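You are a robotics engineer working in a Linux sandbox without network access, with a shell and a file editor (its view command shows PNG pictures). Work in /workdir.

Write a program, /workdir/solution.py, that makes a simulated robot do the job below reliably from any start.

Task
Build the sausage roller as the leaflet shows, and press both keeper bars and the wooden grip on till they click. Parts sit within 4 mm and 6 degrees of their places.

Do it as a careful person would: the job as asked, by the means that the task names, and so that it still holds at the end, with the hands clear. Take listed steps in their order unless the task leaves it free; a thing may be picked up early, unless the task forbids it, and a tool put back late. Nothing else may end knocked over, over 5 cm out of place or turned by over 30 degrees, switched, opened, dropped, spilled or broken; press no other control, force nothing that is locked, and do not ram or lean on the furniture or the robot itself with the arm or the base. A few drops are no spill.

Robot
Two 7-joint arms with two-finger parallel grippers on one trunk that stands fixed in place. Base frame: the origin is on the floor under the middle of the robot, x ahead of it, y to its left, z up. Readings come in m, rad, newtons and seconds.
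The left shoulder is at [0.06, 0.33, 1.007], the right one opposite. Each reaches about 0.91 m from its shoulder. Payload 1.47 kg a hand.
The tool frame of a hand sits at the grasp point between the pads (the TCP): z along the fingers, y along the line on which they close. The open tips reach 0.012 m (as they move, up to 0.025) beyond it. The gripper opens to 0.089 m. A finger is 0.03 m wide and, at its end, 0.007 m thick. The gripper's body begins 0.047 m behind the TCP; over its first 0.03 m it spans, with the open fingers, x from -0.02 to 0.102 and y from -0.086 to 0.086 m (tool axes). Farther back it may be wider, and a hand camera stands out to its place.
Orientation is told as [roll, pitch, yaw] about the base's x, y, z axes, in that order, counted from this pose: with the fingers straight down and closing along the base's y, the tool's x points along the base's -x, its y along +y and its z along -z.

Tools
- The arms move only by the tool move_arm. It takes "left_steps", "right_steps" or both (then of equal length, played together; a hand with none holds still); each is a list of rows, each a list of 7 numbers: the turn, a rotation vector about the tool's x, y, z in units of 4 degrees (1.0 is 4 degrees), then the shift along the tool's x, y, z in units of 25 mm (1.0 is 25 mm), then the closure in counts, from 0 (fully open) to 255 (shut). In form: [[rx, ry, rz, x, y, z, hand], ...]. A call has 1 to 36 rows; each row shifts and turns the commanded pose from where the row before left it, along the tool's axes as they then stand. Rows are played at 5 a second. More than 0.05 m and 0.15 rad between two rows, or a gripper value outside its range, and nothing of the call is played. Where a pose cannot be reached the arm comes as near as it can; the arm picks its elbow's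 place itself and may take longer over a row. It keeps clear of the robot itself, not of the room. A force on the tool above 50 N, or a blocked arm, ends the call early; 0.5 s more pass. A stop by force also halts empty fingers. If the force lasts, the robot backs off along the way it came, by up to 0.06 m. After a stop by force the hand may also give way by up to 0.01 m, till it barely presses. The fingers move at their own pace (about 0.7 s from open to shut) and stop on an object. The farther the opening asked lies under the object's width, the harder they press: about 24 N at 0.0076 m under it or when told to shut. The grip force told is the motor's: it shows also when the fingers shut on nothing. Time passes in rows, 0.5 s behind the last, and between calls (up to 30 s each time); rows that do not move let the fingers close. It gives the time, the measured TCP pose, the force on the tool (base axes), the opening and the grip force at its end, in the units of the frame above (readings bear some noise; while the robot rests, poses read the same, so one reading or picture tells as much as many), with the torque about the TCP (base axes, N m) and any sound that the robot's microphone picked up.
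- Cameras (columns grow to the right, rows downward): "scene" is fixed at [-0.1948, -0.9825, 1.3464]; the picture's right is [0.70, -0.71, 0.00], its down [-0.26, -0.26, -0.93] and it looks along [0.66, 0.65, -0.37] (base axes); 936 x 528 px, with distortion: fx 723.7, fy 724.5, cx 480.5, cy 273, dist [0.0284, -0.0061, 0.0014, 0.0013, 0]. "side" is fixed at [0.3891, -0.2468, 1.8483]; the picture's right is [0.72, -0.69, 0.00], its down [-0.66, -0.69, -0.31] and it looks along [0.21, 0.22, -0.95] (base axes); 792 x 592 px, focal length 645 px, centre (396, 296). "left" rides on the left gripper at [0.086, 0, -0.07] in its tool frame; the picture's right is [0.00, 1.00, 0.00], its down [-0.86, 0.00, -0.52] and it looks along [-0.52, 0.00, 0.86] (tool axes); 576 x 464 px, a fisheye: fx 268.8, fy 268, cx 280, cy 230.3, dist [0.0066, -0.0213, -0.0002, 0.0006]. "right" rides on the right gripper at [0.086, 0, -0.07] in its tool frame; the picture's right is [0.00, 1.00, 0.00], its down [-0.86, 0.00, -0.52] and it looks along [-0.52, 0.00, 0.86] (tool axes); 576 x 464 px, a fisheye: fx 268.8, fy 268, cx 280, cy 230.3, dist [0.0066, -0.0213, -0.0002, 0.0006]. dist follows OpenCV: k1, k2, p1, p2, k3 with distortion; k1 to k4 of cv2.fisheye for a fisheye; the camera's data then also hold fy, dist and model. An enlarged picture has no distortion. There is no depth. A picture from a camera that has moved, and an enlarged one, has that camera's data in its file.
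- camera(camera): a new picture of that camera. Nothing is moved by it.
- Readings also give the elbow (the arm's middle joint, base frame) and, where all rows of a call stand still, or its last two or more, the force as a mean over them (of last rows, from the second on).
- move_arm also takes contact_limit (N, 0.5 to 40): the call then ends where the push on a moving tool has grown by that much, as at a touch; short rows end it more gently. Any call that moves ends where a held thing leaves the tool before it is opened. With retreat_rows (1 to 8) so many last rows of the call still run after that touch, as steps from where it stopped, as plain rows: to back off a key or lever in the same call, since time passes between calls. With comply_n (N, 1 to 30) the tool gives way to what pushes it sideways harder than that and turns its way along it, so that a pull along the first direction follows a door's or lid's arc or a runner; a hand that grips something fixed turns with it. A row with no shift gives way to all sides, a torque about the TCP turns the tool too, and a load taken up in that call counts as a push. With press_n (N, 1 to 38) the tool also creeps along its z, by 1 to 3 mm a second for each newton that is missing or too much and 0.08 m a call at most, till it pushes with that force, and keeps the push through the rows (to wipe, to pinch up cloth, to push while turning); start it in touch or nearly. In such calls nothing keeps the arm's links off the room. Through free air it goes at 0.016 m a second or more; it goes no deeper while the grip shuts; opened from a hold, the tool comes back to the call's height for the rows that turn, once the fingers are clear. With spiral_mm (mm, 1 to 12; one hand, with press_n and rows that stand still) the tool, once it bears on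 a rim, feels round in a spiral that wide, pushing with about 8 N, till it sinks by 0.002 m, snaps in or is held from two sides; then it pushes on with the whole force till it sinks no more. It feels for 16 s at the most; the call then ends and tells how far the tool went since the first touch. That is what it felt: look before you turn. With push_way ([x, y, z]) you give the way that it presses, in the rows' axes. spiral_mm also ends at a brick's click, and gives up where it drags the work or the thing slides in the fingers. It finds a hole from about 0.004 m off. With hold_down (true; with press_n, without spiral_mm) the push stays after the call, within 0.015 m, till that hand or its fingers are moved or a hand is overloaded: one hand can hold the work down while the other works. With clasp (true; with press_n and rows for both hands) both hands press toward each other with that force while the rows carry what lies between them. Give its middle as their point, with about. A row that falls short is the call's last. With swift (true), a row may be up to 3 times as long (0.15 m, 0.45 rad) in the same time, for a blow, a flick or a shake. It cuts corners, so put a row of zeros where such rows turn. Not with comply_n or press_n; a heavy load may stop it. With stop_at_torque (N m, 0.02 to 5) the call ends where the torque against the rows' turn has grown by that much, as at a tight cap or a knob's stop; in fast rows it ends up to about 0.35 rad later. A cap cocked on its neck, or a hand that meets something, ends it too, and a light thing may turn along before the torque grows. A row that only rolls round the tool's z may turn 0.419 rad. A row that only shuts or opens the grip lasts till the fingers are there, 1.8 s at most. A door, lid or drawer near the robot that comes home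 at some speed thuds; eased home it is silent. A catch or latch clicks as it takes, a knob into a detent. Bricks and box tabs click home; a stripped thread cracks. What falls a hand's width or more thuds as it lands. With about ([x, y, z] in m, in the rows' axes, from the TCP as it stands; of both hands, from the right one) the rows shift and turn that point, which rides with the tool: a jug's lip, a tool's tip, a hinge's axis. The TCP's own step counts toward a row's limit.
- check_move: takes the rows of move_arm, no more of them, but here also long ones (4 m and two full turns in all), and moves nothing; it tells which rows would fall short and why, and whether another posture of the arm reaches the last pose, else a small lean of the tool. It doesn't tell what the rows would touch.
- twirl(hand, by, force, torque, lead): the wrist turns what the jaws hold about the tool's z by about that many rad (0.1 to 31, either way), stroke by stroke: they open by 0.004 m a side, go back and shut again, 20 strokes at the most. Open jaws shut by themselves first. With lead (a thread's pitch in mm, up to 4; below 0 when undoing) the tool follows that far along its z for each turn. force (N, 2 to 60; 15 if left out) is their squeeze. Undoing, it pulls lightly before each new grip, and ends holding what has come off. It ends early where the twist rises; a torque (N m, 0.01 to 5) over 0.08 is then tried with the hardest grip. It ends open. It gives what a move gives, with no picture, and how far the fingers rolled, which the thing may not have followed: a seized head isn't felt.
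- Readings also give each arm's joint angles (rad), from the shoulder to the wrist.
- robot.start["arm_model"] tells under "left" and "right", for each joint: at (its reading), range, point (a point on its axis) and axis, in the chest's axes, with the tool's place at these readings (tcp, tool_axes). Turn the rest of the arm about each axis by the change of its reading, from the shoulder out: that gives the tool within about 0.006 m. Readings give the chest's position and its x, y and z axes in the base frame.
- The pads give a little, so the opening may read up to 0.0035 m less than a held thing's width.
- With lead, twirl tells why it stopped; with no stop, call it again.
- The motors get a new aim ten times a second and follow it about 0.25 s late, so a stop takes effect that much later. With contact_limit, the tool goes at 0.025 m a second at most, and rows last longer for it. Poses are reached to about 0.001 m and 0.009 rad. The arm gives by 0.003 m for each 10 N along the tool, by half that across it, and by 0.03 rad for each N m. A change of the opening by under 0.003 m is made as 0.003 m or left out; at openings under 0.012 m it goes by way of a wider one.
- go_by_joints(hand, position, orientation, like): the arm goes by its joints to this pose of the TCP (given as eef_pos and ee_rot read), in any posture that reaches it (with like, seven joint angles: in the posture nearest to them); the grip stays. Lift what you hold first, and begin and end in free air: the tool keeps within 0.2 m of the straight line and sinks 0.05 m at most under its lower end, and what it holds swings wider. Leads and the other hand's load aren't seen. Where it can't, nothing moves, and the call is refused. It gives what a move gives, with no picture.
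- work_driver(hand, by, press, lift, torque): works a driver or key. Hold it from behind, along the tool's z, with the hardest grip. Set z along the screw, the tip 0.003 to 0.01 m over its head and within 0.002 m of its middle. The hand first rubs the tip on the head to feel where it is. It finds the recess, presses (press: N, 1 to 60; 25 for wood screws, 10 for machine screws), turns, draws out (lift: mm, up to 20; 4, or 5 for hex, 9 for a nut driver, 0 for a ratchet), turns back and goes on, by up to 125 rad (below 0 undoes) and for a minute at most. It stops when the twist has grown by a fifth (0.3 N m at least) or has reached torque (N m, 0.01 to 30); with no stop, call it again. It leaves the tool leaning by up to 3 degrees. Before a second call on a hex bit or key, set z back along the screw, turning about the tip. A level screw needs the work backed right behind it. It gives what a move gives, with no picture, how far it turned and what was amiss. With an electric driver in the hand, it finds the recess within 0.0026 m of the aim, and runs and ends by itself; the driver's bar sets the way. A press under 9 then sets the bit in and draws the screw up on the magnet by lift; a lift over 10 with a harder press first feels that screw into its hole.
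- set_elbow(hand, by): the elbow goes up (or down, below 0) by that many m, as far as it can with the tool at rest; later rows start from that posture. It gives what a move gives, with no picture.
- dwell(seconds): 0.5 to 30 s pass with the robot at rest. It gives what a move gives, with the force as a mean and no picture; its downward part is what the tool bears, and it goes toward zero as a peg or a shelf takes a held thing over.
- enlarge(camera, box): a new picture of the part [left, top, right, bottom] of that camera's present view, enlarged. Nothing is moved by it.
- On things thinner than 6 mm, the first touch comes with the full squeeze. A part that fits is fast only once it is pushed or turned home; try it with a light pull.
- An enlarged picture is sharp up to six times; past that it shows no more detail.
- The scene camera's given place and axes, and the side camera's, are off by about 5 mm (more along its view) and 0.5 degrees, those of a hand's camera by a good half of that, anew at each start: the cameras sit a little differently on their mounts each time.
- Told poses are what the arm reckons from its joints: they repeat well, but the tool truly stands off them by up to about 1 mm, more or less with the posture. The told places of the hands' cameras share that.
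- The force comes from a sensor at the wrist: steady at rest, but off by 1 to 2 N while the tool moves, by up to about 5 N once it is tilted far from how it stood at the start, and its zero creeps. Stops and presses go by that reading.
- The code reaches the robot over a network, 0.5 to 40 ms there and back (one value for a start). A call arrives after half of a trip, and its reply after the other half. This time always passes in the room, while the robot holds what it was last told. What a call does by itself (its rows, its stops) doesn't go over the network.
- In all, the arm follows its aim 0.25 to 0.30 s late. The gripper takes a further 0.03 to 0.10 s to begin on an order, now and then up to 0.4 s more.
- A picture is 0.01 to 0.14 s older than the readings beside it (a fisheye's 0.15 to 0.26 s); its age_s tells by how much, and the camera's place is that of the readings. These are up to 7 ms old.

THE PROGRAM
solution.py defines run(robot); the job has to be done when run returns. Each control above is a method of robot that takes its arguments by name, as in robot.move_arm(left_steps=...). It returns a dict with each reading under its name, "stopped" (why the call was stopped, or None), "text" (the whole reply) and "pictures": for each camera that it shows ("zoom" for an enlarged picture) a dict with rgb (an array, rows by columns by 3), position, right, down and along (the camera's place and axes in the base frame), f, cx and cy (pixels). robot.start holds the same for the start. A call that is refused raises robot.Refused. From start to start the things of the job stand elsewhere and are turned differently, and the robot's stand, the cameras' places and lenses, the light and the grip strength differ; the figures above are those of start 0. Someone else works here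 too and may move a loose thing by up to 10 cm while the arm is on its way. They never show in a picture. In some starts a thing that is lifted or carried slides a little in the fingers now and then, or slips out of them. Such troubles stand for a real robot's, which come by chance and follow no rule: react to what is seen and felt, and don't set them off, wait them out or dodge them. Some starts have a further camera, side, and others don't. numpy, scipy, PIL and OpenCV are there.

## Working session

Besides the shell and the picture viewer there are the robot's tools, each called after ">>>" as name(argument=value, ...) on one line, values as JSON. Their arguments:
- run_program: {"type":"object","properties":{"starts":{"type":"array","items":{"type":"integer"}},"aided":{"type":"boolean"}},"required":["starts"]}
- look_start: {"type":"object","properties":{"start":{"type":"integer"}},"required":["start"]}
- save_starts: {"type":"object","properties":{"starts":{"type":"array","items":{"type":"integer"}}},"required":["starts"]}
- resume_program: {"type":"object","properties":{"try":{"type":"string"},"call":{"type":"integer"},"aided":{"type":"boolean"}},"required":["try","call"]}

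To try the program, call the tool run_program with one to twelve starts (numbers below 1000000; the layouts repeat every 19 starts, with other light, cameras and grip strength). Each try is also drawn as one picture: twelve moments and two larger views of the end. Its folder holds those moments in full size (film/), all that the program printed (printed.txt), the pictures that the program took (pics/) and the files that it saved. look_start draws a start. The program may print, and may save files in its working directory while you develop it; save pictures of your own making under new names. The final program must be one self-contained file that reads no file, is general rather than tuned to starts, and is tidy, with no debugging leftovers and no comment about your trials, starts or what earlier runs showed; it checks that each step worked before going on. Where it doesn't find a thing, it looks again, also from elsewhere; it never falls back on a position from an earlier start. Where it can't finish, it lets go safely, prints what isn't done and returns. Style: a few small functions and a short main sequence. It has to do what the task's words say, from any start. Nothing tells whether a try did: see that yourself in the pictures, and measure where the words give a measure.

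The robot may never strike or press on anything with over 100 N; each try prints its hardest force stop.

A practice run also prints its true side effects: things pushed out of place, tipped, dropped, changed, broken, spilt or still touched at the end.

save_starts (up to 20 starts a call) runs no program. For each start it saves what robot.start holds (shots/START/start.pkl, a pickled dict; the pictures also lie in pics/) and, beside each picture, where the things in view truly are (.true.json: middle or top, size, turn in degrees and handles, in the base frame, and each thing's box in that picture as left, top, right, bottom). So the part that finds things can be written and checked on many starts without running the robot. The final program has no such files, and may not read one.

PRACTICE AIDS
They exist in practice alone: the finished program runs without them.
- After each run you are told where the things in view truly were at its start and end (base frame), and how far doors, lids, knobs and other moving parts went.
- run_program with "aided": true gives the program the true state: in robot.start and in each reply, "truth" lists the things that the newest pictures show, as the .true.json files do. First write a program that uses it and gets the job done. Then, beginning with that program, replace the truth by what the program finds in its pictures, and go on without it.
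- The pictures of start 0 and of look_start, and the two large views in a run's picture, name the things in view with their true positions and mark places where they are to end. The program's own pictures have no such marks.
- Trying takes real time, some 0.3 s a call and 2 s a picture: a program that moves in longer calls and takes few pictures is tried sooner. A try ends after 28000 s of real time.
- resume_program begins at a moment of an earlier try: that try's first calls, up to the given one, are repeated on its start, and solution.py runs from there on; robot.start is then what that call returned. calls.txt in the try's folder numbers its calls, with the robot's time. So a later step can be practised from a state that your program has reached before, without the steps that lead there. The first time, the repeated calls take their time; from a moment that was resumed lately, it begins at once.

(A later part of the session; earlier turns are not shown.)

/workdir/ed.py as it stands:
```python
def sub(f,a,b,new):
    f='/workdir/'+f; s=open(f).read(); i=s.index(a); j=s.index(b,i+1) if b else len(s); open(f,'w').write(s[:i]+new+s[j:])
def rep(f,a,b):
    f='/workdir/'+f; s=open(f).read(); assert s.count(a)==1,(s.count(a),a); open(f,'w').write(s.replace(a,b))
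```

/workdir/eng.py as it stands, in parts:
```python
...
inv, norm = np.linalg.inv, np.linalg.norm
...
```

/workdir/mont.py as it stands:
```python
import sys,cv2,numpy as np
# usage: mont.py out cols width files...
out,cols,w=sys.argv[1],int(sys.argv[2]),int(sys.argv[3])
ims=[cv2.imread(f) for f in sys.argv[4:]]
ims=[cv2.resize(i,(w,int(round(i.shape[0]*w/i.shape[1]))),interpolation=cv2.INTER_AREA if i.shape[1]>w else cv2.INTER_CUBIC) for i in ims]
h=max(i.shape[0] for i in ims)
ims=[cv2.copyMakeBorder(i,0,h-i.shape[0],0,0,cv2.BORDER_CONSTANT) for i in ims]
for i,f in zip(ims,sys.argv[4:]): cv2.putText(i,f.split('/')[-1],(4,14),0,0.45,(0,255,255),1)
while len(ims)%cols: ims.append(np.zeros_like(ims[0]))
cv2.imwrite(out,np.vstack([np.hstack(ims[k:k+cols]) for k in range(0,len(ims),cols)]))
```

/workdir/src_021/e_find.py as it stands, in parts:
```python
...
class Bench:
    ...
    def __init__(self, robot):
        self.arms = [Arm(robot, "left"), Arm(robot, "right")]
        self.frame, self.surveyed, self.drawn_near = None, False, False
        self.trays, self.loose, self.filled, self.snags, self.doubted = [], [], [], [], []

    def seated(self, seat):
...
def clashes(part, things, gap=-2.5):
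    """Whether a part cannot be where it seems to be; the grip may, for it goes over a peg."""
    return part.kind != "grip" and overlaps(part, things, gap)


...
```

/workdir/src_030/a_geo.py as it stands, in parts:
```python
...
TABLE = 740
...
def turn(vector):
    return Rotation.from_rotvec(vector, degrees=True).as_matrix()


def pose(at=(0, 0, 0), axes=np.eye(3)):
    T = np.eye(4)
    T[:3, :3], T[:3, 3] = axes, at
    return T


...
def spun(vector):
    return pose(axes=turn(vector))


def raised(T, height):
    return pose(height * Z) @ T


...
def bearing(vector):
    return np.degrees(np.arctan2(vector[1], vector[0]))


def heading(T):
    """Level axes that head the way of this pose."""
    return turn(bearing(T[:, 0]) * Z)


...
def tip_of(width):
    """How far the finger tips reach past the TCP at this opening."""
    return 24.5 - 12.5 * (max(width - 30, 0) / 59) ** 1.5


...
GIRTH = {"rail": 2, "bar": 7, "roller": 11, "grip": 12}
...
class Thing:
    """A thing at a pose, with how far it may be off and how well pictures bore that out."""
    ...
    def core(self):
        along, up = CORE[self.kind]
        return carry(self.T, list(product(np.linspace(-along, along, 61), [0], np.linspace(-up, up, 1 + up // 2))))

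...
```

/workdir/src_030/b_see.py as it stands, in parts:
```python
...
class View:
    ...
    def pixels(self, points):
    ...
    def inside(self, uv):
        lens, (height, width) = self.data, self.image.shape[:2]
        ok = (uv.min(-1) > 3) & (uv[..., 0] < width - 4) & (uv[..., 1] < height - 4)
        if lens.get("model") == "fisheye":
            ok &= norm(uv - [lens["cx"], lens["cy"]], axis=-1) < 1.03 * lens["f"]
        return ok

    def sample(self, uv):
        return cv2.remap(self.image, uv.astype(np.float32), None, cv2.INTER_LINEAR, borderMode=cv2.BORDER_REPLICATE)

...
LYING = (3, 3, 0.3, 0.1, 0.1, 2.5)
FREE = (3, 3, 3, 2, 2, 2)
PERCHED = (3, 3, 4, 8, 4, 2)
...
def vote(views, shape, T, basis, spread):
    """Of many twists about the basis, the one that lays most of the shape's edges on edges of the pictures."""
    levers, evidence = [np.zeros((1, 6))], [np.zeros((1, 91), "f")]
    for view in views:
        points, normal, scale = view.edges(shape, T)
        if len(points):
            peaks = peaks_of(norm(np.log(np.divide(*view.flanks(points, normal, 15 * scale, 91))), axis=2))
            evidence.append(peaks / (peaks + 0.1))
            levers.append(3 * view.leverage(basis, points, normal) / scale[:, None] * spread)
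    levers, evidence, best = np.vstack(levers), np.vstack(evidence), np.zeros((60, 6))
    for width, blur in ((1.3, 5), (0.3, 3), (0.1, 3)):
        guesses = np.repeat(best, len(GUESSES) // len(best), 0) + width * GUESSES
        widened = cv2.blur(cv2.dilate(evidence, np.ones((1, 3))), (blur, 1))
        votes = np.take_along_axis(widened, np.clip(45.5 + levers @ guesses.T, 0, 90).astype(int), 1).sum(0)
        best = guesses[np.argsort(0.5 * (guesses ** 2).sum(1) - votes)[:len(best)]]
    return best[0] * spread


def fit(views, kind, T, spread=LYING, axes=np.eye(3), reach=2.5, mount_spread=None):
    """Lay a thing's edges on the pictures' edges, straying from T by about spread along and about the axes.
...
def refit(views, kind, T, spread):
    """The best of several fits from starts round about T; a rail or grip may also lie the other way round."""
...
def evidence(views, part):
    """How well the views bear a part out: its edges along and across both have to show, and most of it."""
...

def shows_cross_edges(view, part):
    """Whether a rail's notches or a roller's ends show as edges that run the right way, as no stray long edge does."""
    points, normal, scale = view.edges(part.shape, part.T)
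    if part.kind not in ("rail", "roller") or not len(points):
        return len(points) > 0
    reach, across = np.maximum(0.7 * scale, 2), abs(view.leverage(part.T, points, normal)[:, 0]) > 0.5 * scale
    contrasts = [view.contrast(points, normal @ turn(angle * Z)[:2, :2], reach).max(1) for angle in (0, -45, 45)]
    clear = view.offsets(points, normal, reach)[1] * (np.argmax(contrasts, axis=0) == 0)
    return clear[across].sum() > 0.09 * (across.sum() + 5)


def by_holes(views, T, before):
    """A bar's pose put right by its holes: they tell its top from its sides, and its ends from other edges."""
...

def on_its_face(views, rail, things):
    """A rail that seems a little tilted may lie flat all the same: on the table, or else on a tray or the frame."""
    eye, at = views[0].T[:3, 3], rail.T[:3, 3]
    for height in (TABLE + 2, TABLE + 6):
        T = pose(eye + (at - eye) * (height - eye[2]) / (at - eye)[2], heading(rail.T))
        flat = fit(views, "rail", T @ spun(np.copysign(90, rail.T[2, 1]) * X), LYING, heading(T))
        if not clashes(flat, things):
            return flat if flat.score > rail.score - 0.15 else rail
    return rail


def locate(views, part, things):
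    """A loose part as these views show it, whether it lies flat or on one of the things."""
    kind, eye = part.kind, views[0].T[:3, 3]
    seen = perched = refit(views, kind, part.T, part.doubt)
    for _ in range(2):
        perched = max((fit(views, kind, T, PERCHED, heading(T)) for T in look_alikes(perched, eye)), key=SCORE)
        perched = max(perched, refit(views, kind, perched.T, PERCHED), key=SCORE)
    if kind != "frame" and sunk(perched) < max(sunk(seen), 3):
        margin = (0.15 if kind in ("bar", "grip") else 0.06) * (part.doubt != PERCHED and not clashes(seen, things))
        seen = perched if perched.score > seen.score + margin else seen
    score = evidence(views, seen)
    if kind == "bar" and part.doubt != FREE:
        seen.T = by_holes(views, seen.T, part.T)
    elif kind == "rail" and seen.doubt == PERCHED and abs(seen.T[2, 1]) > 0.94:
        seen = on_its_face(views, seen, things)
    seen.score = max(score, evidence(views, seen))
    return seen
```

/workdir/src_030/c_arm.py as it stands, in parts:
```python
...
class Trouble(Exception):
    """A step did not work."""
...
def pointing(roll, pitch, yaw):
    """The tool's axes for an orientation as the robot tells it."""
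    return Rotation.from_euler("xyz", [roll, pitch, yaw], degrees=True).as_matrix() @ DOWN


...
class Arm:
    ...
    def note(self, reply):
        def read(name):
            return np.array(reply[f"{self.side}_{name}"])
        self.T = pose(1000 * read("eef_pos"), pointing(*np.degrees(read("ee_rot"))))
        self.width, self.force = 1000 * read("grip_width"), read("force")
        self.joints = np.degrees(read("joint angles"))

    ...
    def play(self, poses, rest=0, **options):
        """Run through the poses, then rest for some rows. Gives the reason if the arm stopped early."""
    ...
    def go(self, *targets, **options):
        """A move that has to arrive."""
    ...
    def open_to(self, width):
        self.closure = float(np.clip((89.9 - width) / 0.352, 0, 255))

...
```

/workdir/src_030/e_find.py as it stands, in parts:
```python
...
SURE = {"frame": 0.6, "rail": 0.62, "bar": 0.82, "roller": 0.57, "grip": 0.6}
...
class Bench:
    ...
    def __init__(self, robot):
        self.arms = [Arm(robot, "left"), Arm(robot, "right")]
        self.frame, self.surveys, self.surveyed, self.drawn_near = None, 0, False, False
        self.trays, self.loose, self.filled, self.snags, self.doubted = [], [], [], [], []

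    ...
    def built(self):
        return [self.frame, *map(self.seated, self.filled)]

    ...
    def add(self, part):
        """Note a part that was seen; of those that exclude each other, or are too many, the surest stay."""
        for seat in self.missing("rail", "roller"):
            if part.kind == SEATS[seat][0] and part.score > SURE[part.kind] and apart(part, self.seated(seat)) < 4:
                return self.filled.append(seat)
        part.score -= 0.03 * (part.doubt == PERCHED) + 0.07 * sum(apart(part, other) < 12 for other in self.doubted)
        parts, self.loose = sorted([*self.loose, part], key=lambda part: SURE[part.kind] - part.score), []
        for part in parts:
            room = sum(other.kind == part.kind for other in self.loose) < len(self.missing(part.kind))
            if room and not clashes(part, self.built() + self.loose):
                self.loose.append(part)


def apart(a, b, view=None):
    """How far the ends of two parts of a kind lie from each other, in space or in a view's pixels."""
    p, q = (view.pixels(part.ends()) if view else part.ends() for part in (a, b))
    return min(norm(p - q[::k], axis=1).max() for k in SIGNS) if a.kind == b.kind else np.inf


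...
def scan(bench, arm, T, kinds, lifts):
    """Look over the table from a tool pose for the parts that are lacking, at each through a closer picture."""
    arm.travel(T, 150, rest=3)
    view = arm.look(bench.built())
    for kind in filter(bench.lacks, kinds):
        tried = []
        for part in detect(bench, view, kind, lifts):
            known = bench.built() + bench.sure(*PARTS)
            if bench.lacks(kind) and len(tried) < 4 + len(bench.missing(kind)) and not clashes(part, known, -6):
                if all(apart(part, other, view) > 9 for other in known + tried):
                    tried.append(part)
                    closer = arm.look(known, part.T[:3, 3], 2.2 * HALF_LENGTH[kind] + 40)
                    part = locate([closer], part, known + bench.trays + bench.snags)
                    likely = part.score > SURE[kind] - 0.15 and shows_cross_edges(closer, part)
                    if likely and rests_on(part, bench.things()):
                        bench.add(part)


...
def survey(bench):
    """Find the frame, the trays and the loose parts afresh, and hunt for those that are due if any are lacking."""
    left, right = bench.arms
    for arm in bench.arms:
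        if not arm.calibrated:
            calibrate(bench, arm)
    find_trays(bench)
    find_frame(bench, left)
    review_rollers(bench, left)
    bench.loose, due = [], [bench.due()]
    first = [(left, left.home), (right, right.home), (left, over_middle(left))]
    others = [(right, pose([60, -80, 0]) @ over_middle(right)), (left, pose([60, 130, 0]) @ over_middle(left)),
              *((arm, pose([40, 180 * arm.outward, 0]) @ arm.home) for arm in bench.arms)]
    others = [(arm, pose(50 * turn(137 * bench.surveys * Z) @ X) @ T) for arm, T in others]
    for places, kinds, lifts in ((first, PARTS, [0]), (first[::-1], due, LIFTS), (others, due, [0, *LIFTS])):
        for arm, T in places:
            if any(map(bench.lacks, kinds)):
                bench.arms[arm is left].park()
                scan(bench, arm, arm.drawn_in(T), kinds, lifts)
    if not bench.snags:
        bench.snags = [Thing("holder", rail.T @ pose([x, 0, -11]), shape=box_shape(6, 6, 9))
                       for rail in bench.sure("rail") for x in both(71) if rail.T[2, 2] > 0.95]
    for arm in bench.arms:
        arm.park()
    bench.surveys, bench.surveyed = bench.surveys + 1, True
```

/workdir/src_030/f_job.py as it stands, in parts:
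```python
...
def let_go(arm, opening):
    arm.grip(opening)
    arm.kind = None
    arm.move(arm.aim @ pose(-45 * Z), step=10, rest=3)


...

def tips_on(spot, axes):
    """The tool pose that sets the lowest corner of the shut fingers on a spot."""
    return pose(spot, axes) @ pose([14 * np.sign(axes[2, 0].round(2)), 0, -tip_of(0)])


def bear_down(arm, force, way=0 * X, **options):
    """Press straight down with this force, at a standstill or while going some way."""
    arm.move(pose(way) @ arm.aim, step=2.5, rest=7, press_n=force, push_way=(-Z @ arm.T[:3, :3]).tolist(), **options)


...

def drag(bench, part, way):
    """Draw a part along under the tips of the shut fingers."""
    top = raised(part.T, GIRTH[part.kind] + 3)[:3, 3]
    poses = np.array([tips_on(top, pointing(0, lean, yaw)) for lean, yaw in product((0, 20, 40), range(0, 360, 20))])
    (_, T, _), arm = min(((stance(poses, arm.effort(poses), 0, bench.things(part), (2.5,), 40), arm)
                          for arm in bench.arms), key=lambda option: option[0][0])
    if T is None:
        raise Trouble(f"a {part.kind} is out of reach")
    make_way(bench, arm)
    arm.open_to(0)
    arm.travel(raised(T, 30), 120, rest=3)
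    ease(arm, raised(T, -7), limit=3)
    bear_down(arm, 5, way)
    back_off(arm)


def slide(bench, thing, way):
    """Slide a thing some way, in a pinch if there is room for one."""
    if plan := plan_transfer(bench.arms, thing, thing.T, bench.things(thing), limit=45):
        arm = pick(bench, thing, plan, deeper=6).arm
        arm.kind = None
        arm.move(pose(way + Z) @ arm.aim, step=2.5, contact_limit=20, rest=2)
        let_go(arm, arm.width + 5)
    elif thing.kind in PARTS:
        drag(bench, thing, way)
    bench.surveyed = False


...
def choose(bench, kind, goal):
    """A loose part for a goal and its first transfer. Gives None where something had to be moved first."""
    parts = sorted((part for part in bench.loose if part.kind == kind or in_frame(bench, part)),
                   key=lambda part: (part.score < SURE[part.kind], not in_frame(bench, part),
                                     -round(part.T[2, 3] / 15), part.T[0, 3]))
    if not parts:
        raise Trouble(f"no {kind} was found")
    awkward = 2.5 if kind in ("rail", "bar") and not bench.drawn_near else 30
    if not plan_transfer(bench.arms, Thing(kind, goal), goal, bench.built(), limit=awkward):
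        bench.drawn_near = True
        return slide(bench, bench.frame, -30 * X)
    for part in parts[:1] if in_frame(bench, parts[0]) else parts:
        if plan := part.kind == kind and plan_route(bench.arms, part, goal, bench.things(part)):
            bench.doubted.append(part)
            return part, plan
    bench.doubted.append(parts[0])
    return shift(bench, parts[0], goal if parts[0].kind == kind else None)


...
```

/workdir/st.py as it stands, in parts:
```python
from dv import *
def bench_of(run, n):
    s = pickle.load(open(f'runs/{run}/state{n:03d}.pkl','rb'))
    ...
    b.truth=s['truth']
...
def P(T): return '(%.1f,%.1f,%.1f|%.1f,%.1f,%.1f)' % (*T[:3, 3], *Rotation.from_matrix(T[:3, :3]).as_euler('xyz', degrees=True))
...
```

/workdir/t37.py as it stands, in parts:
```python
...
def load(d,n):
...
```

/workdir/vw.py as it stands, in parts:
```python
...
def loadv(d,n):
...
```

```bash
cd /workdir && cat > p.py <<'EOF'
from ed import *
sub('src/b_see.py', 'def on_its_face', 'def locate', '''def on_its_face(views, part, things):
    """A rail or bar that seems a little tilted may lie flat all the same: on the table, a tray or the frame."""
    eye, at, roll = views[0].T[:3, 3], part.T[:3, 3], 90 * round(bearing(part.T[2, [2, 1]]) / 90)
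    for floor in (TABLE, TABLE + 4):
        T = pose(eye + (at - eye) * (floor + GIRTH[part.kind] - eye[2]) / (at - eye)[2], heading(part.T))
        flat = fit(views, part.kind, T @ spun(roll * X), LYING, heading(T))
        if not clashes(flat, things):
            return flat if flat.score > part.score - 0.15 else part
    return part


''')
rep('src/b_see.py', '''    if kind == "bar" and part.doubt != FREE:
        seen.T = by_holes(views, seen.T, part.T)
    elif kind == "rail" and seen.doubt == PERCHED and abs(seen.T[2, 1]) > 0.94:
        seen = on_its_face(views, seen, things)
''', '''    if part.doubt != FREE:
        if seen.doubt == PERCHED and (kind == "bar" or kind == "rail" and abs(seen.T[2, 1]) > 0.94):
            seen = on_its_face(views, seen, things)
        if kind == "bar":
            seen.T = by_holes(views, seen.T, part.T)
''')
rep('src/e_find.py', '''        part.score -= 0.03 * (part.doubt == PERCHED) + 0.07 * sum(apart(part, other) < 12 for other in self.doubted)
''', '''        part.score += -0.03 if part.doubt == PERCHED else 0.08 * (part.kind == "bar")
        part.score -= 0.07 * sum(apart(part, other) < 12 for other in self.doubted)
''')
rep('src/e_find.py', '''        self.frame, self.surveys, self.surveyed, self.drawn_near = None, 0, False, False
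''', '''        self.frame, self.surveyed, self.drawn_near = None, False, False
        self.surveys = []  # How many seats were filled at each.
''')
rep('src/e_find.py', '137 * bench.surveys * Z', '137 * len(bench.surveys) * Z')
rep('src/e_find.py', '''    bench.surveys, bench.surveyed = bench.surveys + 1, True
''', '''    bench.surveys.append(len(bench.filled))
    bench.surveyed = True
''')
rep('src/f_job.py', '''    if not parts:
        raise Trouble(f"no {kind} was found")
''', '''    if not parts or parts[0].score < SURE[parts[0].kind] and bench.surveys[-1] != len(bench.filled):
        raise Trouble(f"no {kind} was found for sure")
''')
sub('src/f_job.py', 'def tips_on', 'def bear_down', '''def tips_on(spot, axes, corner=True):
    """The tool pose that sets the lowest corner of the shut fingers, or else the middle of their end, on a spot."""
    return pose(spot, axes) @ pose([14 * corner * np.sign(axes[2, 0].round(2)), 0, -tip_of(0)])


''')
sub('src/f_job.py', 'def drag', '    (_, T, _), arm', '''def drag(bench, part, way):
    """Draw a part along under the tips of the shut fingers. Sideways a round one rolls, half as far as they go."""
    top, rolls = raised(part.T, GIRTH[part.kind] + 3)[:3, 3], part.kind in ("roller", "grip")
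    if rolls:
        along, across, _ = heading(part.T).T
        lag = np.clip(way @ across, -20, 20) * across
        top, way = top - lag / 2, way @ along * along + 2 * lag
    poses = np.array([tips_on(top, pointing(0, lean, yaw), not rolls)
                      for lean, yaw in product((0, 20, 40), range(0, 360, 20))])
''')
rep('src/f_job.py', '''        let_go(arm, arm.width + 5)
''', '''        arm.open_to(arm.width + 3)
        arm.play([], rest=10)  # A roller comes to rest between the fingers.
        let_go(arm, arm.width + 4)
''')
EOF
python p.py && export OMP_NUM_THREADS=1 && awk 'length>120' src/*.py; cat dv.py | head -30; cat > t78.py <<'EOF'
from st import *
from vw import loadv
d='runs/032_start119'; b=bench_of('032_start119',288)
fits=pickle.load(open(d+'/fits.pkl','rb'))
for ns,k,T0,T in fits:
    if k=='bar' and ns in ([292,293,294],[316],[315],[330],[349],[356],[360],[340]) or k=='bar' and ns[0] in range(400,450) and len(ns)==3 and T0[1,3]>200:
        vs=[loadv(d,n) for n in ns]; doubt=LYING if abs(T0[2,0])<0.005 else PERCHED
        r=locate(vs,Thing(k,T0,doubt),b.built()+b.trays); print(ns,P(T),'->',P(r.T),'%.2f'%r.score,r.doubt==PERCHED)
EOF
python t78.py
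```

```text
import pickle,glob,json,time,sys
exec(''.join(open(f).read() for f in sorted(glob.glob('/workdir/src/*.py'))))
np.set_printoptions(suppress=True,linewidth=170,precision=2)
def mkview(p,mount=np.eye(4)): return View(p,mount,[(hand_shape(p['width'],False),p['T'])])
def show(t): return '%s(%.1f,%.1f,%.1f|%.1f) %.2f'%(t.kind,*t.T[:3,3],bearing(t.T[:3,0]),t.score)
def draw(v,things,out=None,s=1):
    im=cv2.resize(v.data['rgb'][:,:,::-1],None,fx=s,fy=s,interpolation=cv2.INTER_CUBIC)
    for n,t in enumerate(things):
        for u in v.pixels(v.edges(t.shape,t.T)[0]): cv2.circle(im,(int((u[0]+.5)*s*16-8),int((u[1]+.5)*s*16-8)),18,[(0,255,0),(0,0,255),(255,128,0)][n%3],-1,cv2.LINE_AA,4)
    if out: cv2.imwrite(out,im)
    return im
def truth(s):
    th={}
    for f in glob.glob(f'/workdir/shots/{s%19}/pics/*.true.json'):
        for t in json.load(open(f))['things']: th[(t['name'],tuple(t['centre']))]=t
    return list(th.values())
def as_things(th):
    out=[]
    for t in th:
        n,c,y=t['name'],np.array(t['centre'])*1000,t['yaw']
        if 'frame' in n: out.append(Thing('frame',pose([*c[:2],740],turn(y*Z))@pose(-25.5*X)))
        elif 'tray' in n: out.append(Thing('rail tray' if 'rail' in n else 'roller tray',pose([*c[:2],740],turn((y+90)*Z))))
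        elif 'rail' in n: out.append(Thing('rail',pose(c,turn(y*Z))))
        elif 'keeper' in n: out.append(Thing('bar',pose(c,turn((y+90)*Z))))
        elif 'steel' in n: out.append(Thing('roller',pose(c,turn(y*Z))))
        elif 'grip' in n: out.append(Thing('grip',pose(c,turn((y-90)*Z)@turn((t['tilt']-90)*Y))))
    return out
class Fake:
    def __init__(s,n): s.start=pickle.load(open(f'/workdir/shots/{n}/start.pkl','rb'))
[292, 293, 294] (710.3,252.8,760.0|11.3,4.3,4.6) -> (710.0,253.4,751.0|0.0,0.0,3.8) 0.92 False
[315] (709.3,256.2,751.4|0.0,0.1,3.6) -> (709.3,256.2,751.4|0.0,0.1,3.6) 0.78 False
[316] (707.3,299.5,756.6|0.6,2.8,3.2) -> (706.7,298.6,751.3|0.0,-0.0,3.7) 0.93 False
[330] (710.2,254.3,753.7|7.8,3.2,5.9) -> (708.5,256.5,750.9|0.0,0.0,3.8) 0.94 False
[340] (695.4,-122.6,763.5|4.0,-8.7,-179.8) -> (695.4,-122.6,763.5|4.0,-8.7,-179.8) 0.81 True
[349] (709.4,259.8,759.5|10.6,-2.5,4.4) -> (709.3,256.4,751.2|0.0,-0.0,3.6) 0.81 False
[356] (672.8,-114.2,791.5|1.3,-0.2,173.8) -> (672.8,-114.2,791.5|1.3,-0.2,173.8) 0.82 True
[360] (650.0,-114.4,809.5|-3.8,2.5,173.5) -> (650.0,-114.4,809.5|-3.8,2.5,173.5) 0.87 True
[406, 407, 408] (714.7,259.8,746.0|16.5,1.6,4.0) -> (709.7,256.2,751.0|0.0,-0.0,3.5) 0.95 False
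[410, 411, 412] (707.2,298.5,751.1|-0.1,-0.0,3.8) -> (707.2,298.5,751.1|-0.1,-0.0,3.8) 0.88 False
```

```bash
cd /workdir && export OMP_NUM_THREADS=1 && cat > t79.py <<'EOF'
from st import *
from vw import loadv
rows=pickle.load(open('tmp/bars.pkl','rb')); out=[]; cache_={}
for run,n,err,score,perched,holes,p in rows:
    if score<0.6: continue
    d='runs/'+run
    if d not in cache_: cache_={d:pickle.load(open(d+'/fits.pkl','rb'))}
    T=[T for ns,k,T0,T in cache_[d] if ns==[n] and k=='bar'][-1]; v=loadv(d,n)
    uv=v.pixels(Thing('bar',T).core()); g=v.sample(uv[None])[0].sum(1)[v.inside(uv)]
    rough=np.percentile(abs(np.diff(np.log(g))),85); rng=np.percentile(g,85)/np.percentile(g,15)
    out.append((err<15,perched,rough,rng,run,n,score))
for t in (True,False):
    a=np.array([o[2:4] for o in out if o[0]==t]); print(t,len(a),'rough',np.percentile(a[:,0],[0,10,50,90,97,100]).round(3),'range',np.percentile(a[:,1],[0,10,50,90,97,100]))
print([(o[5],round(float(o[2]),2),round(float(o[3]),2),o[6]) for o in out if not o[0]])
EOF
python t79.py
```

```text
True 170 rough [0.01 0.01 0.01 0.03 0.04 0.04] range [1.1  1.12 1.18 1.26 1.29 1.33]
False 21 rough [0.01 0.02 0.06 0.2  0.25 0.28] range [1.11 1.19 1.24 2.11 2.62 2.93]
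[(322, 0.07, 1.19, 0.65), (326, 0.04, 1.15, 0.66), (331, 0.02, 1.11, 0.92), (332, 0.02, 1.22, 0.67), (333, 0.03, 1.27, 0.7), (334, 0.05, 2.41, 0.65), (340, 0.06, 1.2, 0.81), (341, 0.06, 1.28, 0.68), (342, 0.07, 1.19, 0.73), (343, 0.07, 1.23, 0.7), (344, 0.07, 2.93, 0.66), (345, 0.18, 2.11, 0.64), (348, 0.02, 1.22, 0.88), (350, 0.03, 1.23, 0.87), (351, 0.03, 1.21, 0.91), (356, 0.2, 1.37, 0.82), (357, 0.16, 1.42, 0.7), (358, 0.19, 1.35, 0.76), (359, 0.28, 1.51, 0.72), (360, 0.23, 1.37, 0.87), (388, 0.01, 1.24, 0.86)]
```

```bash
cd /workdir && cat > p.py <<'EOF'
from ed import *
sub('src/b_see.py', 'def shows_cross_edges', '    points, normal, scale', '''def looks_right(view, part):
    """Tells a part from stray long edges: a bar is plain, and a rail's notches or a roller's ends run crosswise."""
    if part.kind == "bar":
        shades = np.log(view.sample(view.pixels(part.core())[None])[0].sum(1))
        return np.percentile(abs(np.diff(shades)), 85) < 0.1
''')
rep('src/b_see.py', '''    if part.kind not in ("rail", "roller") or not len(points):''', '''    if part.kind == "grip" or not len(points):''')
rep('src/e_find.py', 'shows_cross_edges(closer, part)', 'looks_right(closer, part)')
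EOF
python p.py && awk 'length>120' src/*.py; cat > dev_wall.py <<'EOF'

# dev: at start 129's layout, the first slide of the far roller ends at the tray's wall
_way_out = way_out; _w = [0]
def way_out(bench, part):
    _w[0] += 1
    if _w[0] == 1 and part.kind == 'roller' and part.T[0, 3] > 895: return np.array([821.5 - part.T[0, 3], 0, 0])
    way = _way_out(bench, part); note('WAY', way); return way
EOF
./build.sh dev dev_wall.py
```

```text
1650 solution.py
```

>>> run_program(starts=[110,119,121], aided=true)

```text
start 110: the program ran to its end; ended at 712 s after 433 calls; force stops 0; side effects: none; picture: runs/033_start110/film.png
truly, at the start (base frame, m): sausage roller frame middle [0.655, -0.025, 0.767], turned -89.0 degrees; notched side rail middle [0.645, 0.393, 0.764], turned 7.0 degrees; notched side rail middle [0.65, 0.348, 0.764], turned 7.0 degrees; steel roller middle [0.558, -0.349, 0.755], turned -84.0 degrees; steel roller middle [0.609, -0.343, 0.755], turned -84.0 degrees; steel roller middle [0.661, -0.337, 0.755], turned -84.0 degrees; steel roller middle [0.713, -0.331, 0.755], turned -84.0 degrees; steel roller middle [0.904, -0.36, 0.751], turned -90.0 degrees; black keeper bar middle [0.656, 0.303, 0.751], turned -83.0 degrees; black keeper bar middle [0.661, 0.259, 0.751], turned -83.0 degrees; wooden roller grip middle [0.592, 0.212, 0.757], turned 122.0 degrees; roller rail tray middle [0.656, 0.3, 0.751], turned -83.0 degrees
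truly, at the end (base frame, m): sausage roller frame middle [0.656, -0.025, 0.767], turned -89.0 degrees; notched side rail middle [0.656, -0.081, 0.765], turned 1.0 degrees; notched side rail middle [0.654, 0.082, 0.765], turned 1.0 degrees; steel roller middle [0.736, 0.002, 0.776], turned 91.0 degrees; steel roller middle [0.696, 0.001, 0.776], turned 91.0 degrees; steel roller middle [0.655, 0.001, 0.776], turned 91.0 degrees; steel roller middle [0.615, 0.001, 0.776], turned 91.0 degrees; steel roller middle [0.575, 0.0, 0.776], turned 91.0 degrees; black keeper bar middle [0.656, -0.081, 0.792], turned -89.0 degrees; black keeper bar middle [0.655, 0.083, 0.792], turned -89.0 degrees; wooden roller grip middle [0.657, -0.129, 0.779], turned -110.0 degrees; roller tray middle [0.639, -0.335, 0.747], turned -85.0 degrees; roller rail tray middle [0.656, 0.299, 0.751], turned -83.0 degrees
The sausage roller is built.
calls 433 cpu 213

start 119: the program ran to its end; ended at 2500 s after 1300 calls; force stops 0; side effects: none; picture: runs/033_start119/film.png
truly, at the start (base frame, m): sausage roller frame middle [0.714, 0.001, 0.767], turned 84.0 degrees; notched side rail middle [0.701, 0.389, 0.764], turned 4.0 degrees; notched side rail middle [0.704, 0.344, 0.764], turned 4.0 degrees; steel roller middle [0.607, -0.276, 0.755], turned -92.0 degrees; steel roller middle [0.659, -0.277, 0.755], turned -92.0 degrees; steel roller middle [0.711, -0.279, 0.755], turned -92.0 degrees; steel roller middle [0.763, -0.281, 0.755], turned -92.0 degrees; steel roller middle [0.815, -0.283, 0.755], turned -92.0 degrees; black keeper bar middle [0.707, 0.299, 0.751], turned -86.0 degrees; black keeper bar middle [0.71, 0.254, 0.751], turned -86.0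 degrees; wooden roller grip middle [0.605, 0.206, 0.758], turned 33.0 degrees
truly, at the end (base frame, m): sausage roller frame middle [0.714, 0.001, 0.767], turned 84.0 degrees; notched side rail middle [0.703, -0.106, 0.765], turned -6.0 degrees; notched side rail middle [0.721, 0.057, 0.765], turned -6.0 degrees; steel roller middle [0.792, -0.032, 0.776], turned -96.0 degrees; steel roller middle [0.751, -0.029, 0.776], turned -96.0 degrees; steel roller middle [0.712, -0.024, 0.776], turned -96.0 degrees; steel roller middle [0.672, -0.02, 0.776], turned -96.0 degrees; steel roller middle [0.711, -0.152, 0.78], turned -100.0 degrees; black keeper bar middle [0.707, 0.299, 0.751], turned -86.0 degrees; black keeper bar middle [0.71, 0.254, 0.751], turned -86.0 degrees; wooden roller grip middle [0.605, 0.206, 0.758], turned 33.0 degrees; roller tray middle [0.717, -0.281, 0.747], turned -92.0 degrees; roller rail tray middle [0.707, 0.296, 0.751], turned -86.0 degrees
Looking again: the right arm did not arrive (stopped in row 10 (right hand): the held thing left the tool; the commanded pose is now the measured one)
Looking again: a roller is not where it was seen
Looking again: a roller is not where it was seen
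Looking again: a roller is out of reach
Looking again: the grasp missed a roller
Looking again: a roller is not where it was seen
Looking again: the grasp missed a roller
Looking again: no roller was found for sure
Looking again: a roller is out of reach
Looking again: a roller is not where it was seen
Looking again: a roller is not where it was seen
EXC RuntimeError('too many calls')
calls 1301 cpu 2070

start 121: the program ran to its end; ended at 626 s after 400 calls; force stops 0; side effects: none; picture: runs/033_start121/film.png
truly, at the start (base frame, m): sausage roller frame middle [0.636, 0.041, 0.767], turned 3.0 degrees; notched side rail middle [0.663, 0.443, 0.764], turned 4.0 degrees; notched side rail middle [0.666, 0.398, 0.764], turned 4.0 degrees; steel roller middle [0.569, -0.264, 0.755], turned -88.0 degrees; steel roller middle [0.621, -0.262, 0.755], turned -88.0 degrees; steel roller middle [0.673, -0.261, 0.755], turned -88.0 degrees; steel roller middle [0.725, -0.259, 0.755], turned -88.0 degrees; steel roller middle [0.777, -0.258, 0.755], turned -88.0 degrees; black keeper bar middle [0.669, 0.353, 0.751], turned -86.0 degrees; black keeper bar middle [0.672, 0.308, 0.751], turned -86.0 degrees; wooden roller grip middle [0.714, 0.26, 0.758], turned -126.0 degrees
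truly, at the end (base frame, m): sausage roller frame middle [0.636, 0.041, 0.767], turned 3.0 degrees; notched side rail middle [0.693, 0.044, 0.765], turned -87.0 degrees; notched side rail middle [0.529, 0.036, 0.765], turned -87.0 degrees; steel roller middle [0.607, 0.12, 0.776], turned -177.0 degrees; steel roller middle [0.609, 0.079, 0.776], turned -177.0 degrees; steel roller middle [0.61, 0.04, 0.776], turned -177.0 degrees; steel roller middle [0.613, 0.0, 0.776], turned -177.0 degrees; steel roller middle [0.615, -0.04, 0.776], turned -177.0 degrees; black keeper bar middle [0.693, 0.044, 0.792], turned -177.0 degrees; black keeper bar middle [0.529, 0.036, 0.792], turned -177.0 degrees; wooden roller grip middle [0.741, 0.046, 0.779], turned 96.0 degrees; roller rail tray middle [0.669, 0.349, 0.751], turned -86.0 degrees; roller tray middle [0.677, -0.261, 0.747], turned -88.0 degrees; small grease cup middle [0.67, 0.288, 0.607], turned -90.0 degrees; camp grill knob middle [0.67, 0.411, 0.603], turned -90.0 degrees; burner tube middle [0.673, -0.27, 0.597], turned -90.0 degrees
The sausage roller is built.
calls 400 cpu 179
```

```bash
cd /workdir; python sm.py 033_start119 | cut -c1-120 | head -48; echo; grep -v '    fit\|evidence\|detect\|locate' runs/033_start110/log.txt | grep -A9 '^SLIDE\|^DRAG' | cut -c1-120 | head -24;  grep '^LOOSE\|^WAY' runs/033_start110/log.txt | cut -c1-80
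```

```text
  #52 LOOSE 0 10 bar(709,257,758|9,-2,4)0.83P
   PICK rail(701,388,764|0,0,3) #52 T(701,389,764|y4 t0)
#236 the right arm did not arrive (stopped in row 10 (right hand): the held thing left the tool; the comman
  #329 LOOSE 6 4 roller(692,-71,798|3,-2,84)0.52P
   PICK roller(692,-71,798|3,-2,84) #329 T(712,-24,776|y-96 t11)
#330 a roller is not where it was seen
  #425 LOOSE 6 4 bar(709,257,757|11,-3,4)0.82P roller(666,54,797|0,-2,174)0.48P
   PICK roller(666,54,797|0,-2,174) #425 T(672,-20,776|y-96 t11)
#434 a roller is not where it was seen
  #538 LOOSE 5 5 roller(755,63,796|-5,0,174)0.49P roller(731,-25,774|1,-10,80)0.48P
   SHIFT roller(755,63,796|-5,0,174) #538
   PICK roller(755,63,796|-5,0,174) #538 T(752,-28,776|y-96 t6)
#543 a roller cannot be grasped
   SHIFT roller(731,-25,774|1,-10,80) #546
   SLIDE roller(731,-25,774|1,-10,80) #546
   DRAG roller(731,-25,774|1,-10,80) #546
#546 a roller is out of reach
  #643 LOOSE 6 4 roller(836,-764,756|-2,-3,92)0.54P bar(711,259,765|7,7,1)0.78P
   PICK roller(836,-764,756|-2,-3,92) #643 T(716,-148,781|y-104 t42)
#650 the grasp missed a roller
  #751 LOOSE 5 5 roller(528,-405,751|0,0,7)0.52 roller(674,-170,754|0,0,178)0.43
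   PICK roller(528,-405,751|0,0,7) #751 T(716,-148,781|y-104 t42)
#752 a roller is not where it was seen
  #853 LOOSE 5 5 roller(738,-30,805|5,1,56)0.58P roller(713,-14,797|0,13,54)0.50P
   PICK roller(738,-30,805|5,1,56) #853 T(752,-28,776|y-96 t6)
#860 the grasp missed a roller
  #952 LOOSE 5 5 roller(752,-24,773|21,8,80)0.59P roller(510,-429,751|0,0,27)0.46
   PICK roller(752,-24,773|21,8,80) #952 T(752,-28,776|y-96 t7)
#978 no roller was found for sure
  #1041 LOOSE 6 4 roller(969,-144,768|-10,12,150)0.58P
   SHIFT roller(969,-144,768|-10,12,150) #1041
   SLIDE roller(969,-144,768|-10,12,150) #1041
   DRAG roller(969,-144,768|-10,12,150) #1041
#1041 a roller is out of reach
  #1128 LOOSE 6 4 roller(940,-145,775|-10,-14,150)0.51P
   PICK roller(940,-145,775|-10,-14,150) #1128 T(792,-32,776|y-96 t11)
#1129 a roller is not where it was seen
  #1220 LOOSE 6 4 roller(511,-368,751|0,0,163)0.54
   PICK roller(511,-368,751|0,0,163) #1220 T(711,-152,780|y-100 t39)
#1221 a roller is not where it was seen
EXC

SLIDE roller(904.6,-361.1,750.5|-0.1,0.1,89.7) #212
PICK roller(904.6,-361.1,750.5|-0.1,0.1,89.7) #212
  #213 t365 r n36 (864.6,-359.6,810.3|-35.0,0.0,89.8) w26.6 F[-0.1  0.  -0.3] q7,61,-13,65,27,21,71    
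  #214 t366 r n1 (864.5,-359.6,810.4|-35.0,0.0,89.8) w26.6 F[-0.2 -0.1 -0.4] q7,61,-14,65,27,21,71    
  #218 t375 r n4 (871.6,-359.6,798.5|-35.0,0.0,89.8) w26.6 F[ 0.  -0.4  0. ] q6,64,-13,61,27,21,71 conta8   
  #219 t376 r n3 (870.6,-360.1,797.5|-35.7,0.0,89.8) w26.6 F[ 0.2  0.  -0.2] q6,63,-13,62,28,20,71 conta8   
  #220 t380 r n16 (891.0,-359.9,772.3|-35.3,-0.3,89.8) w26.6 F[-0.4 -0.7  1.2] q4,73,-14,48,26,25,74 conta5 stopped in r
    short 3.9
  #221 t381 r n2 (890.8,-359.8,771.9|-35.2,-0.3,89.8) w21.6 F[-0.4 -0.3  0. ] q4,73,-14,48,26,25,74    
  #222 t389 r n36 (808.7,-359.4,771.9|-35.2,-0.3,89.8) w21.6 F[ 1.3 -0.1  1.9] q5,53,-6,85,32,7,62 conta20   
LOOSE [] rail(650.1,346.7,763.4|-0.2,0.1,7.0)0.86 roller(904.6,-361.1,750.5|-0.1
LOOSE [1, 0, 6, 5, 4, 3] roller(824.2,-360.9,750.3|0.1,-0.1,89.7)0.81 bar(661.2,
```

View /workdir/runs/033_start119/film.png

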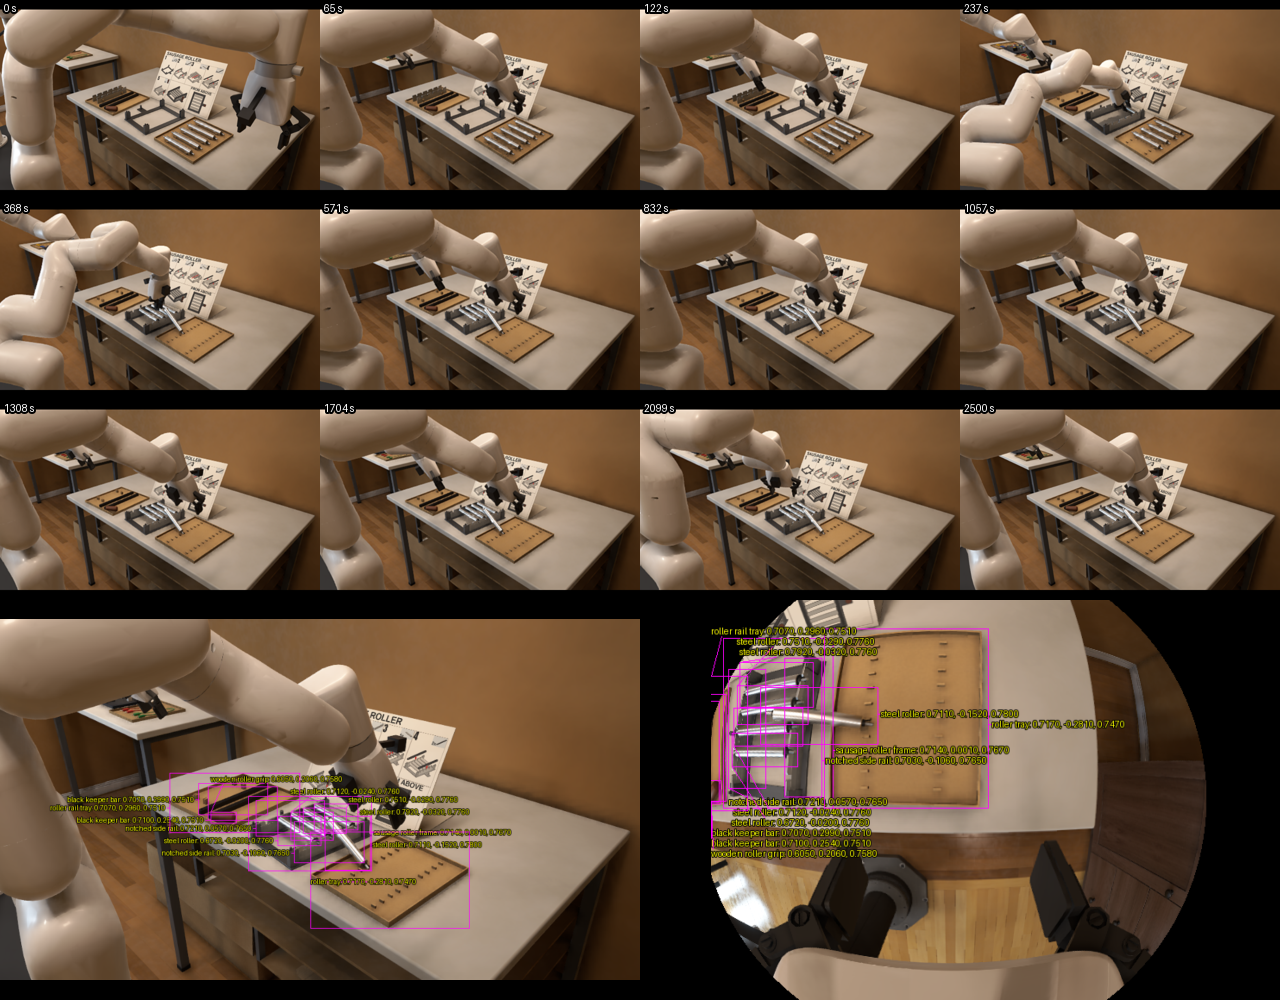

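```bash
cd /workdir && export OMP_NUM_THREADS=1 && cat > t80.py <<'EOF'
from st import *
from vw import loadv
import re
d='runs/033_start119'
true=Thing('roller',pose([716,-148,781],turn(76*Z)@turn(-20*Y)))
fits=pickle.load(open(d+'/fits.pkl','rb'))
for l in open(d+'/log.txt'):
    m=re.match(r'    detect (\d+) roller (.*)',l)
    if m and 236<int(m[1])<430:
        c=re.findall(r'\((-?\d+),(-?\d+),(\d+)\|(-?\d+)\)(\S+)',m[2]); print('detect',m[1],m[2][:14],[x for x in c if abs(int(x[0])-716)<45 and abs(int(x[1])+148)<70],c[0][-1] if c else '')
for ns,k,T0,T in fits:
    if k=='roller' and len(ns)==1 and 236<ns[0]<430 and norm((T0-true.T)[:2,3]/[45,70])<1:
        v=loadv(d,ns[0]); v.screens=v.screens[:4]; r=refit([v],'roller',true.T,PERCHED)
        print(ns,P(T0),'->',P(T),'%.2f'%evidence([v],Thing(k,T)),'| true',P(r.T),'%.2f %.2f'%(r.score,evidence([v],r)),looks_right(v,r))
EOF
python t80.py; grep -v '    fit\|evidence\|detect' runs/033_start110/log.txt | awk '/#222/{s=1} /ALIGN/{if(s)exit} s' | grep -v 'locate.*bar\|grip\|refit' | cut -c1-110 | grep -v SCAN | head -30
```

```text
detect 243 tray  [] 
detect 244 tray (717,-279 [] 0.75
detect 252 [0] (700,284,7 [] 0.46
detect 262 [0] (709,-141, [('709', '-141', '751', '83', '0.57'), ('675', '-169', '755', '178', '0.49'), ('738', '-126', '751', '38', '0.49')] 0.57
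detect 269 [0] (802,-27,7 [('737', '-137', '751', '161', '0.46')] 0.55
detect 277 (10, 20, 30, 4 [] 0.62
detect 286 (10, 20, 30, 4 [('733', '-129', '807', '170', '0.57'), ('710', '-161', '807', '76', '0.56'), ('722', '-159', '773', '67', '0.55'), ('708', '-150', '772', '81', '0.55')] 0.57
detect 293 (10, 20, 30, 4 [] 0.47
detect 297 [0, 10, 20, 30 [('703', '-79', '799', '95', '0.59'), ('744', '-112', '751', '174', '0.59')] 0.61
detect 306 [0, 10, 20, 30 [] 0.68
detect 313 [0, 10, 20, 30 [] 0.55
detect 322 [0, 10, 20, 30 [] 0.51
detect 340 tray  [] 
detect 341 tray (717,-279 [] 0.77
detect 349 [0]  [] 
detect 356 [0] (878,-181, [('710', '-142', '751', '82', '0.55'), ('730', '-149', '751', '66', '0.54'), ('757', '-143', '751', '160', '0.47'), ('702', '-117', '751', '36', '0.46')] 0.57
detect 364 [0] (719,-110, [('719', '-110', '751', '171', '0.47'), ('737', '-138', '751', '162', '0.47')] 0.47
detect 372 (10, 20, 30, 4 [('709', '-98', '794', '173', '0.55')] 0.63
detect 381 (10, 20, 30, 4 [('733', '-126', '806', '173', '0.57'), ('707', '-154', '784', '82', '0.56'), ('705', '-159', '792', '81', '0.55'), ('710', '-150', '773', '81', '0.55')] 0.59
detect 388 (10, 20, 30, 4 [] 0.46
detect 393 [0, 10, 20, 30 [('734', '-116', '802', '174', '0.63'), ('701', '-100', '782', '-180', '0.61'), ('698', '-107', '794', '178', '0.59')] 0.64
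detect 402 [0, 10, 20, 30 [] 0.62
detect 409 [0, 10, 20, 30 [] 0.53
detect 418 [0, 10, 20, 30 [] 0.57
[266] (674.7,-169.0,754.9|-0.0,-0.0,178.0) -> (674.7,-170.5,754.7|-0.1,0.1,177.9) 0.45 | true (716.5,-146.2,776.7|-1.7,-23.6,76.9) 0.82 0.85 True
[267] (694.4,-136.5,751.0|0.0,0.0,161.0) -> (696.9,-141.0,750.3|8.5,0.3,158.4) 0.42 | true (716.7,-145.9,776.1|-2.8,-24.0,77.0) 0.77 0.82 True
[274] (736.9,-137.0,751.0|-0.0,-0.0,160.5) -> (719.2,-100.3,817.5|3.8,-11.8,154.1) 0.42 | true (716.5,-148.8,779.1|-1.4,-21.3,76.1) 0.77 0.79 True
[287] (732.6,-129.3,806.5|-0.0,1.5,170.1) -> (733.3,-124.0,804.2|21.7,4.5,175.6) 0.51 | true (716.5,-146.5,778.5|-0.8,-21.7,77.0) 0.74 0.77 True
[289] (709.6,-160.8,807.1|0.1,-3.4,76.1) -> (709.2,-165.6,805.0|-8.2,-1.5,74.3) 0.63 | true (715.6,-144.6,775.9|1.7,-24.2,74.5) 0.69 0.74 True
[360] (756.9,-143.4,751.0|0.0,0.0,160.4) -> (756.9,-144.2,751.2|-0.1,-0.1,160.6) 0.46 | true (716.8,-145.4,776.5|-2.6,-23.5,77.4) 0.75 0.79 True
[365] (736.8,-138.2,751.0|-0.0,-0.0,161.8) -> (719.0,-102.6,812.3|3.9,-13.0,153.0) 0.42 | true (716.3,-148.5,779.0|-1.5,-21.3,76.2) 0.77 0.80 True
[383] (733.2,-125.8,806.1|0.0,1.0,172.6) -> (710.0,-198.5,873.9|-5.2,-26.4,-159.9) 0.50 | true (717.0,-145.0,775.6|-3.8,-24.3,77.5) 0.73 0.77 True
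[384] (704.7,-158.5,791.6|0.0,0.3,81.3) -> (708.5,-156.7,783.3|9.6,-2.5,77.6) 0.64 | true (716.8,-145.5,776.7|-2.4,-23.2,77.3) 0.76 0.79 True
[395] (734.4,-116.4,801.6|0.0,-1.9,174.4) -> (734.6,-115.1,778.6|3.7,4.9,173.5) 0.63 | true (716.4,-148.1,779.0|-0.8,-21.3,76.4) 0.83 0.86 True
  #222 t389 r n36 (808.7,-359.4,771.9|-35.2,-0.3,89.8) w21.6 F[ 1.3 -0.1  1.9] q5,53,-6,85,32,7,62 conta20   
  #223 t392 r n10 (808.2,-359.4,771.6|-35.2,-0.3,89.9) w24.8 F[-0.3  0.   0. ] q5,53,-6,85,32,7,62    
LET_GO 28.8 #223
  #224 t392 r n2 (808.5,-359.3,772.4|-35.2,-0.2,89.9) w28.4 F[ 0.9 -0.5  1.5] q5,53,-6,85,32,7,62    
  #225 t394 r n8 (782.0,-360.2,808.0|-35.3,-0.3,89.8) w28.8 F[-0.6 -0.4  0.3] q5,44,-6,94,32,6,61    
WITHDRAW #225
  #226 t395 l n1 (571.1,349.7,980.1|-0.2,25.0,-179.9) w88.9 F[-0.3  1.1 -0.4] q-1,-7,-1,132,1,30,-3    
  #227 t396 r n1 (782.1,-360.2,807.9|-35.3,-0.3,89.8) w28.8 F[-0.5 -0.7  0. ] q5,44,-6,94,32,6,61    
LET_GO 36.8 #227
  #228 t397 r n2 (782.1,-360.2,808.0|-35.3,-0.3,89.8) w36.4 F[-0.5 -0.3 -0.1] q5,44,-6,94,32,6,61    
  #229 t399 r n8 (756.5,-359.7,844.8|-35.3,-0.3,89.8) w36.4 F[-0.4  0.  -0.2] q7,36,-8,102,32,7,61    
  #230 t400 r n2 (755.8,-359.8,890.2|-35.3,-0.3,89.8) w36.7 F[0.3 0.3 0.1] q11,31,-13,102,29,12,64    
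  #231 t405 r n24 (571.7,-349.4,979.9|0.2,24.9,179.9) w88.9 F[-0.2 -0.4  0.2] q6,-7,-8,132,0,30,-1    
SURVEY #231
  #234 t412 l n12 (558.0,43.9,959.8|-0.1,25.1,150.0) w88.9 F[-0.1  1.1 -0.3] q14,5,15,121,-2,28,1    
REVIEW_ROLLERS #235
  #240 t419 l n12 (571.2,350.0,979.8|0.0,24.9,-179.9) w88.9 F[-0.4  1.2 -0.3] q-1,-7,-1,132,1,30,-3    
    locate [242] roller (625.8,253.0,754.7|0.1,-0.1,8.2) from (621.8,251.1,755.0|-0.0,0.0,7.1) 0.35 
    locate [243] roller (481.6,302.5,754.6|-13.0,3.5,72.1) from (488.3,310.2,751.0|-0.0,-0.0,72.5) 0.37 P
    locate [244] roller (618.2,277.8,754.9|-0.0,-0.0,26.2) from (619.7,277.1,755.0|0.0,0.0,25.6) 0.28 
    locate [245] roller (619.8,300.3,754.7|-0.1,0.1,6.8) from (621.4,295.3,755.0|0.0,-0.0,6.2) 0.32 
  #249 t434 r n4 (571.6,-349.8,979.8|0.2,24.9,179.9) w88.9 F[-0.1  0.   0. ] q6,-7,-8,132,0,30,-1    
    locate [251] roller (824.2,-360.9,750.3|0.1,-0.1,89.7) from (824.5,-360.2,750.9|0.0,-0.0,88.5) 0.81 
INSTALL roller #251
PICK roller(824.2,-360.9,750.3|0.1,-0.1,89.7) #251
  #252 t447 r n23 (807.8,-359.8,815.1|-15.0,-0.4,89.7) w26.6 F[-0.2 -0.4  0.4] q4,56,-12,61,15,47,80    
    locate [253, 254, 255] roller (824.0,-360.3,750.6|0.1,-0.2,89.6) from (824.2,-360.9,750.3|0.1,-0.1,89.7) 0
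  #256 t455 r n4 (810.6,-359.6,800.9|-15.0,-0.4,89.7) w26.6 F[-0.3 -0.3  0.2] q4,58,-12,60,15,47,80 conta8   
  #257 t456 r n3 (810.6,-359.6,801.0|-15.0,-0.4,89.7) w26.6 F[-0.3 -0.1  0.3] q4,58,-12,60,15,47,80 conta8   
  #258 t459 r n14 (818.3,-360.2,771.5|-14.7,0.0,89.7) w26.6 F[-0.8 -0.1  0.3] q4,64,-12,54,15,47,81 conta5   
```

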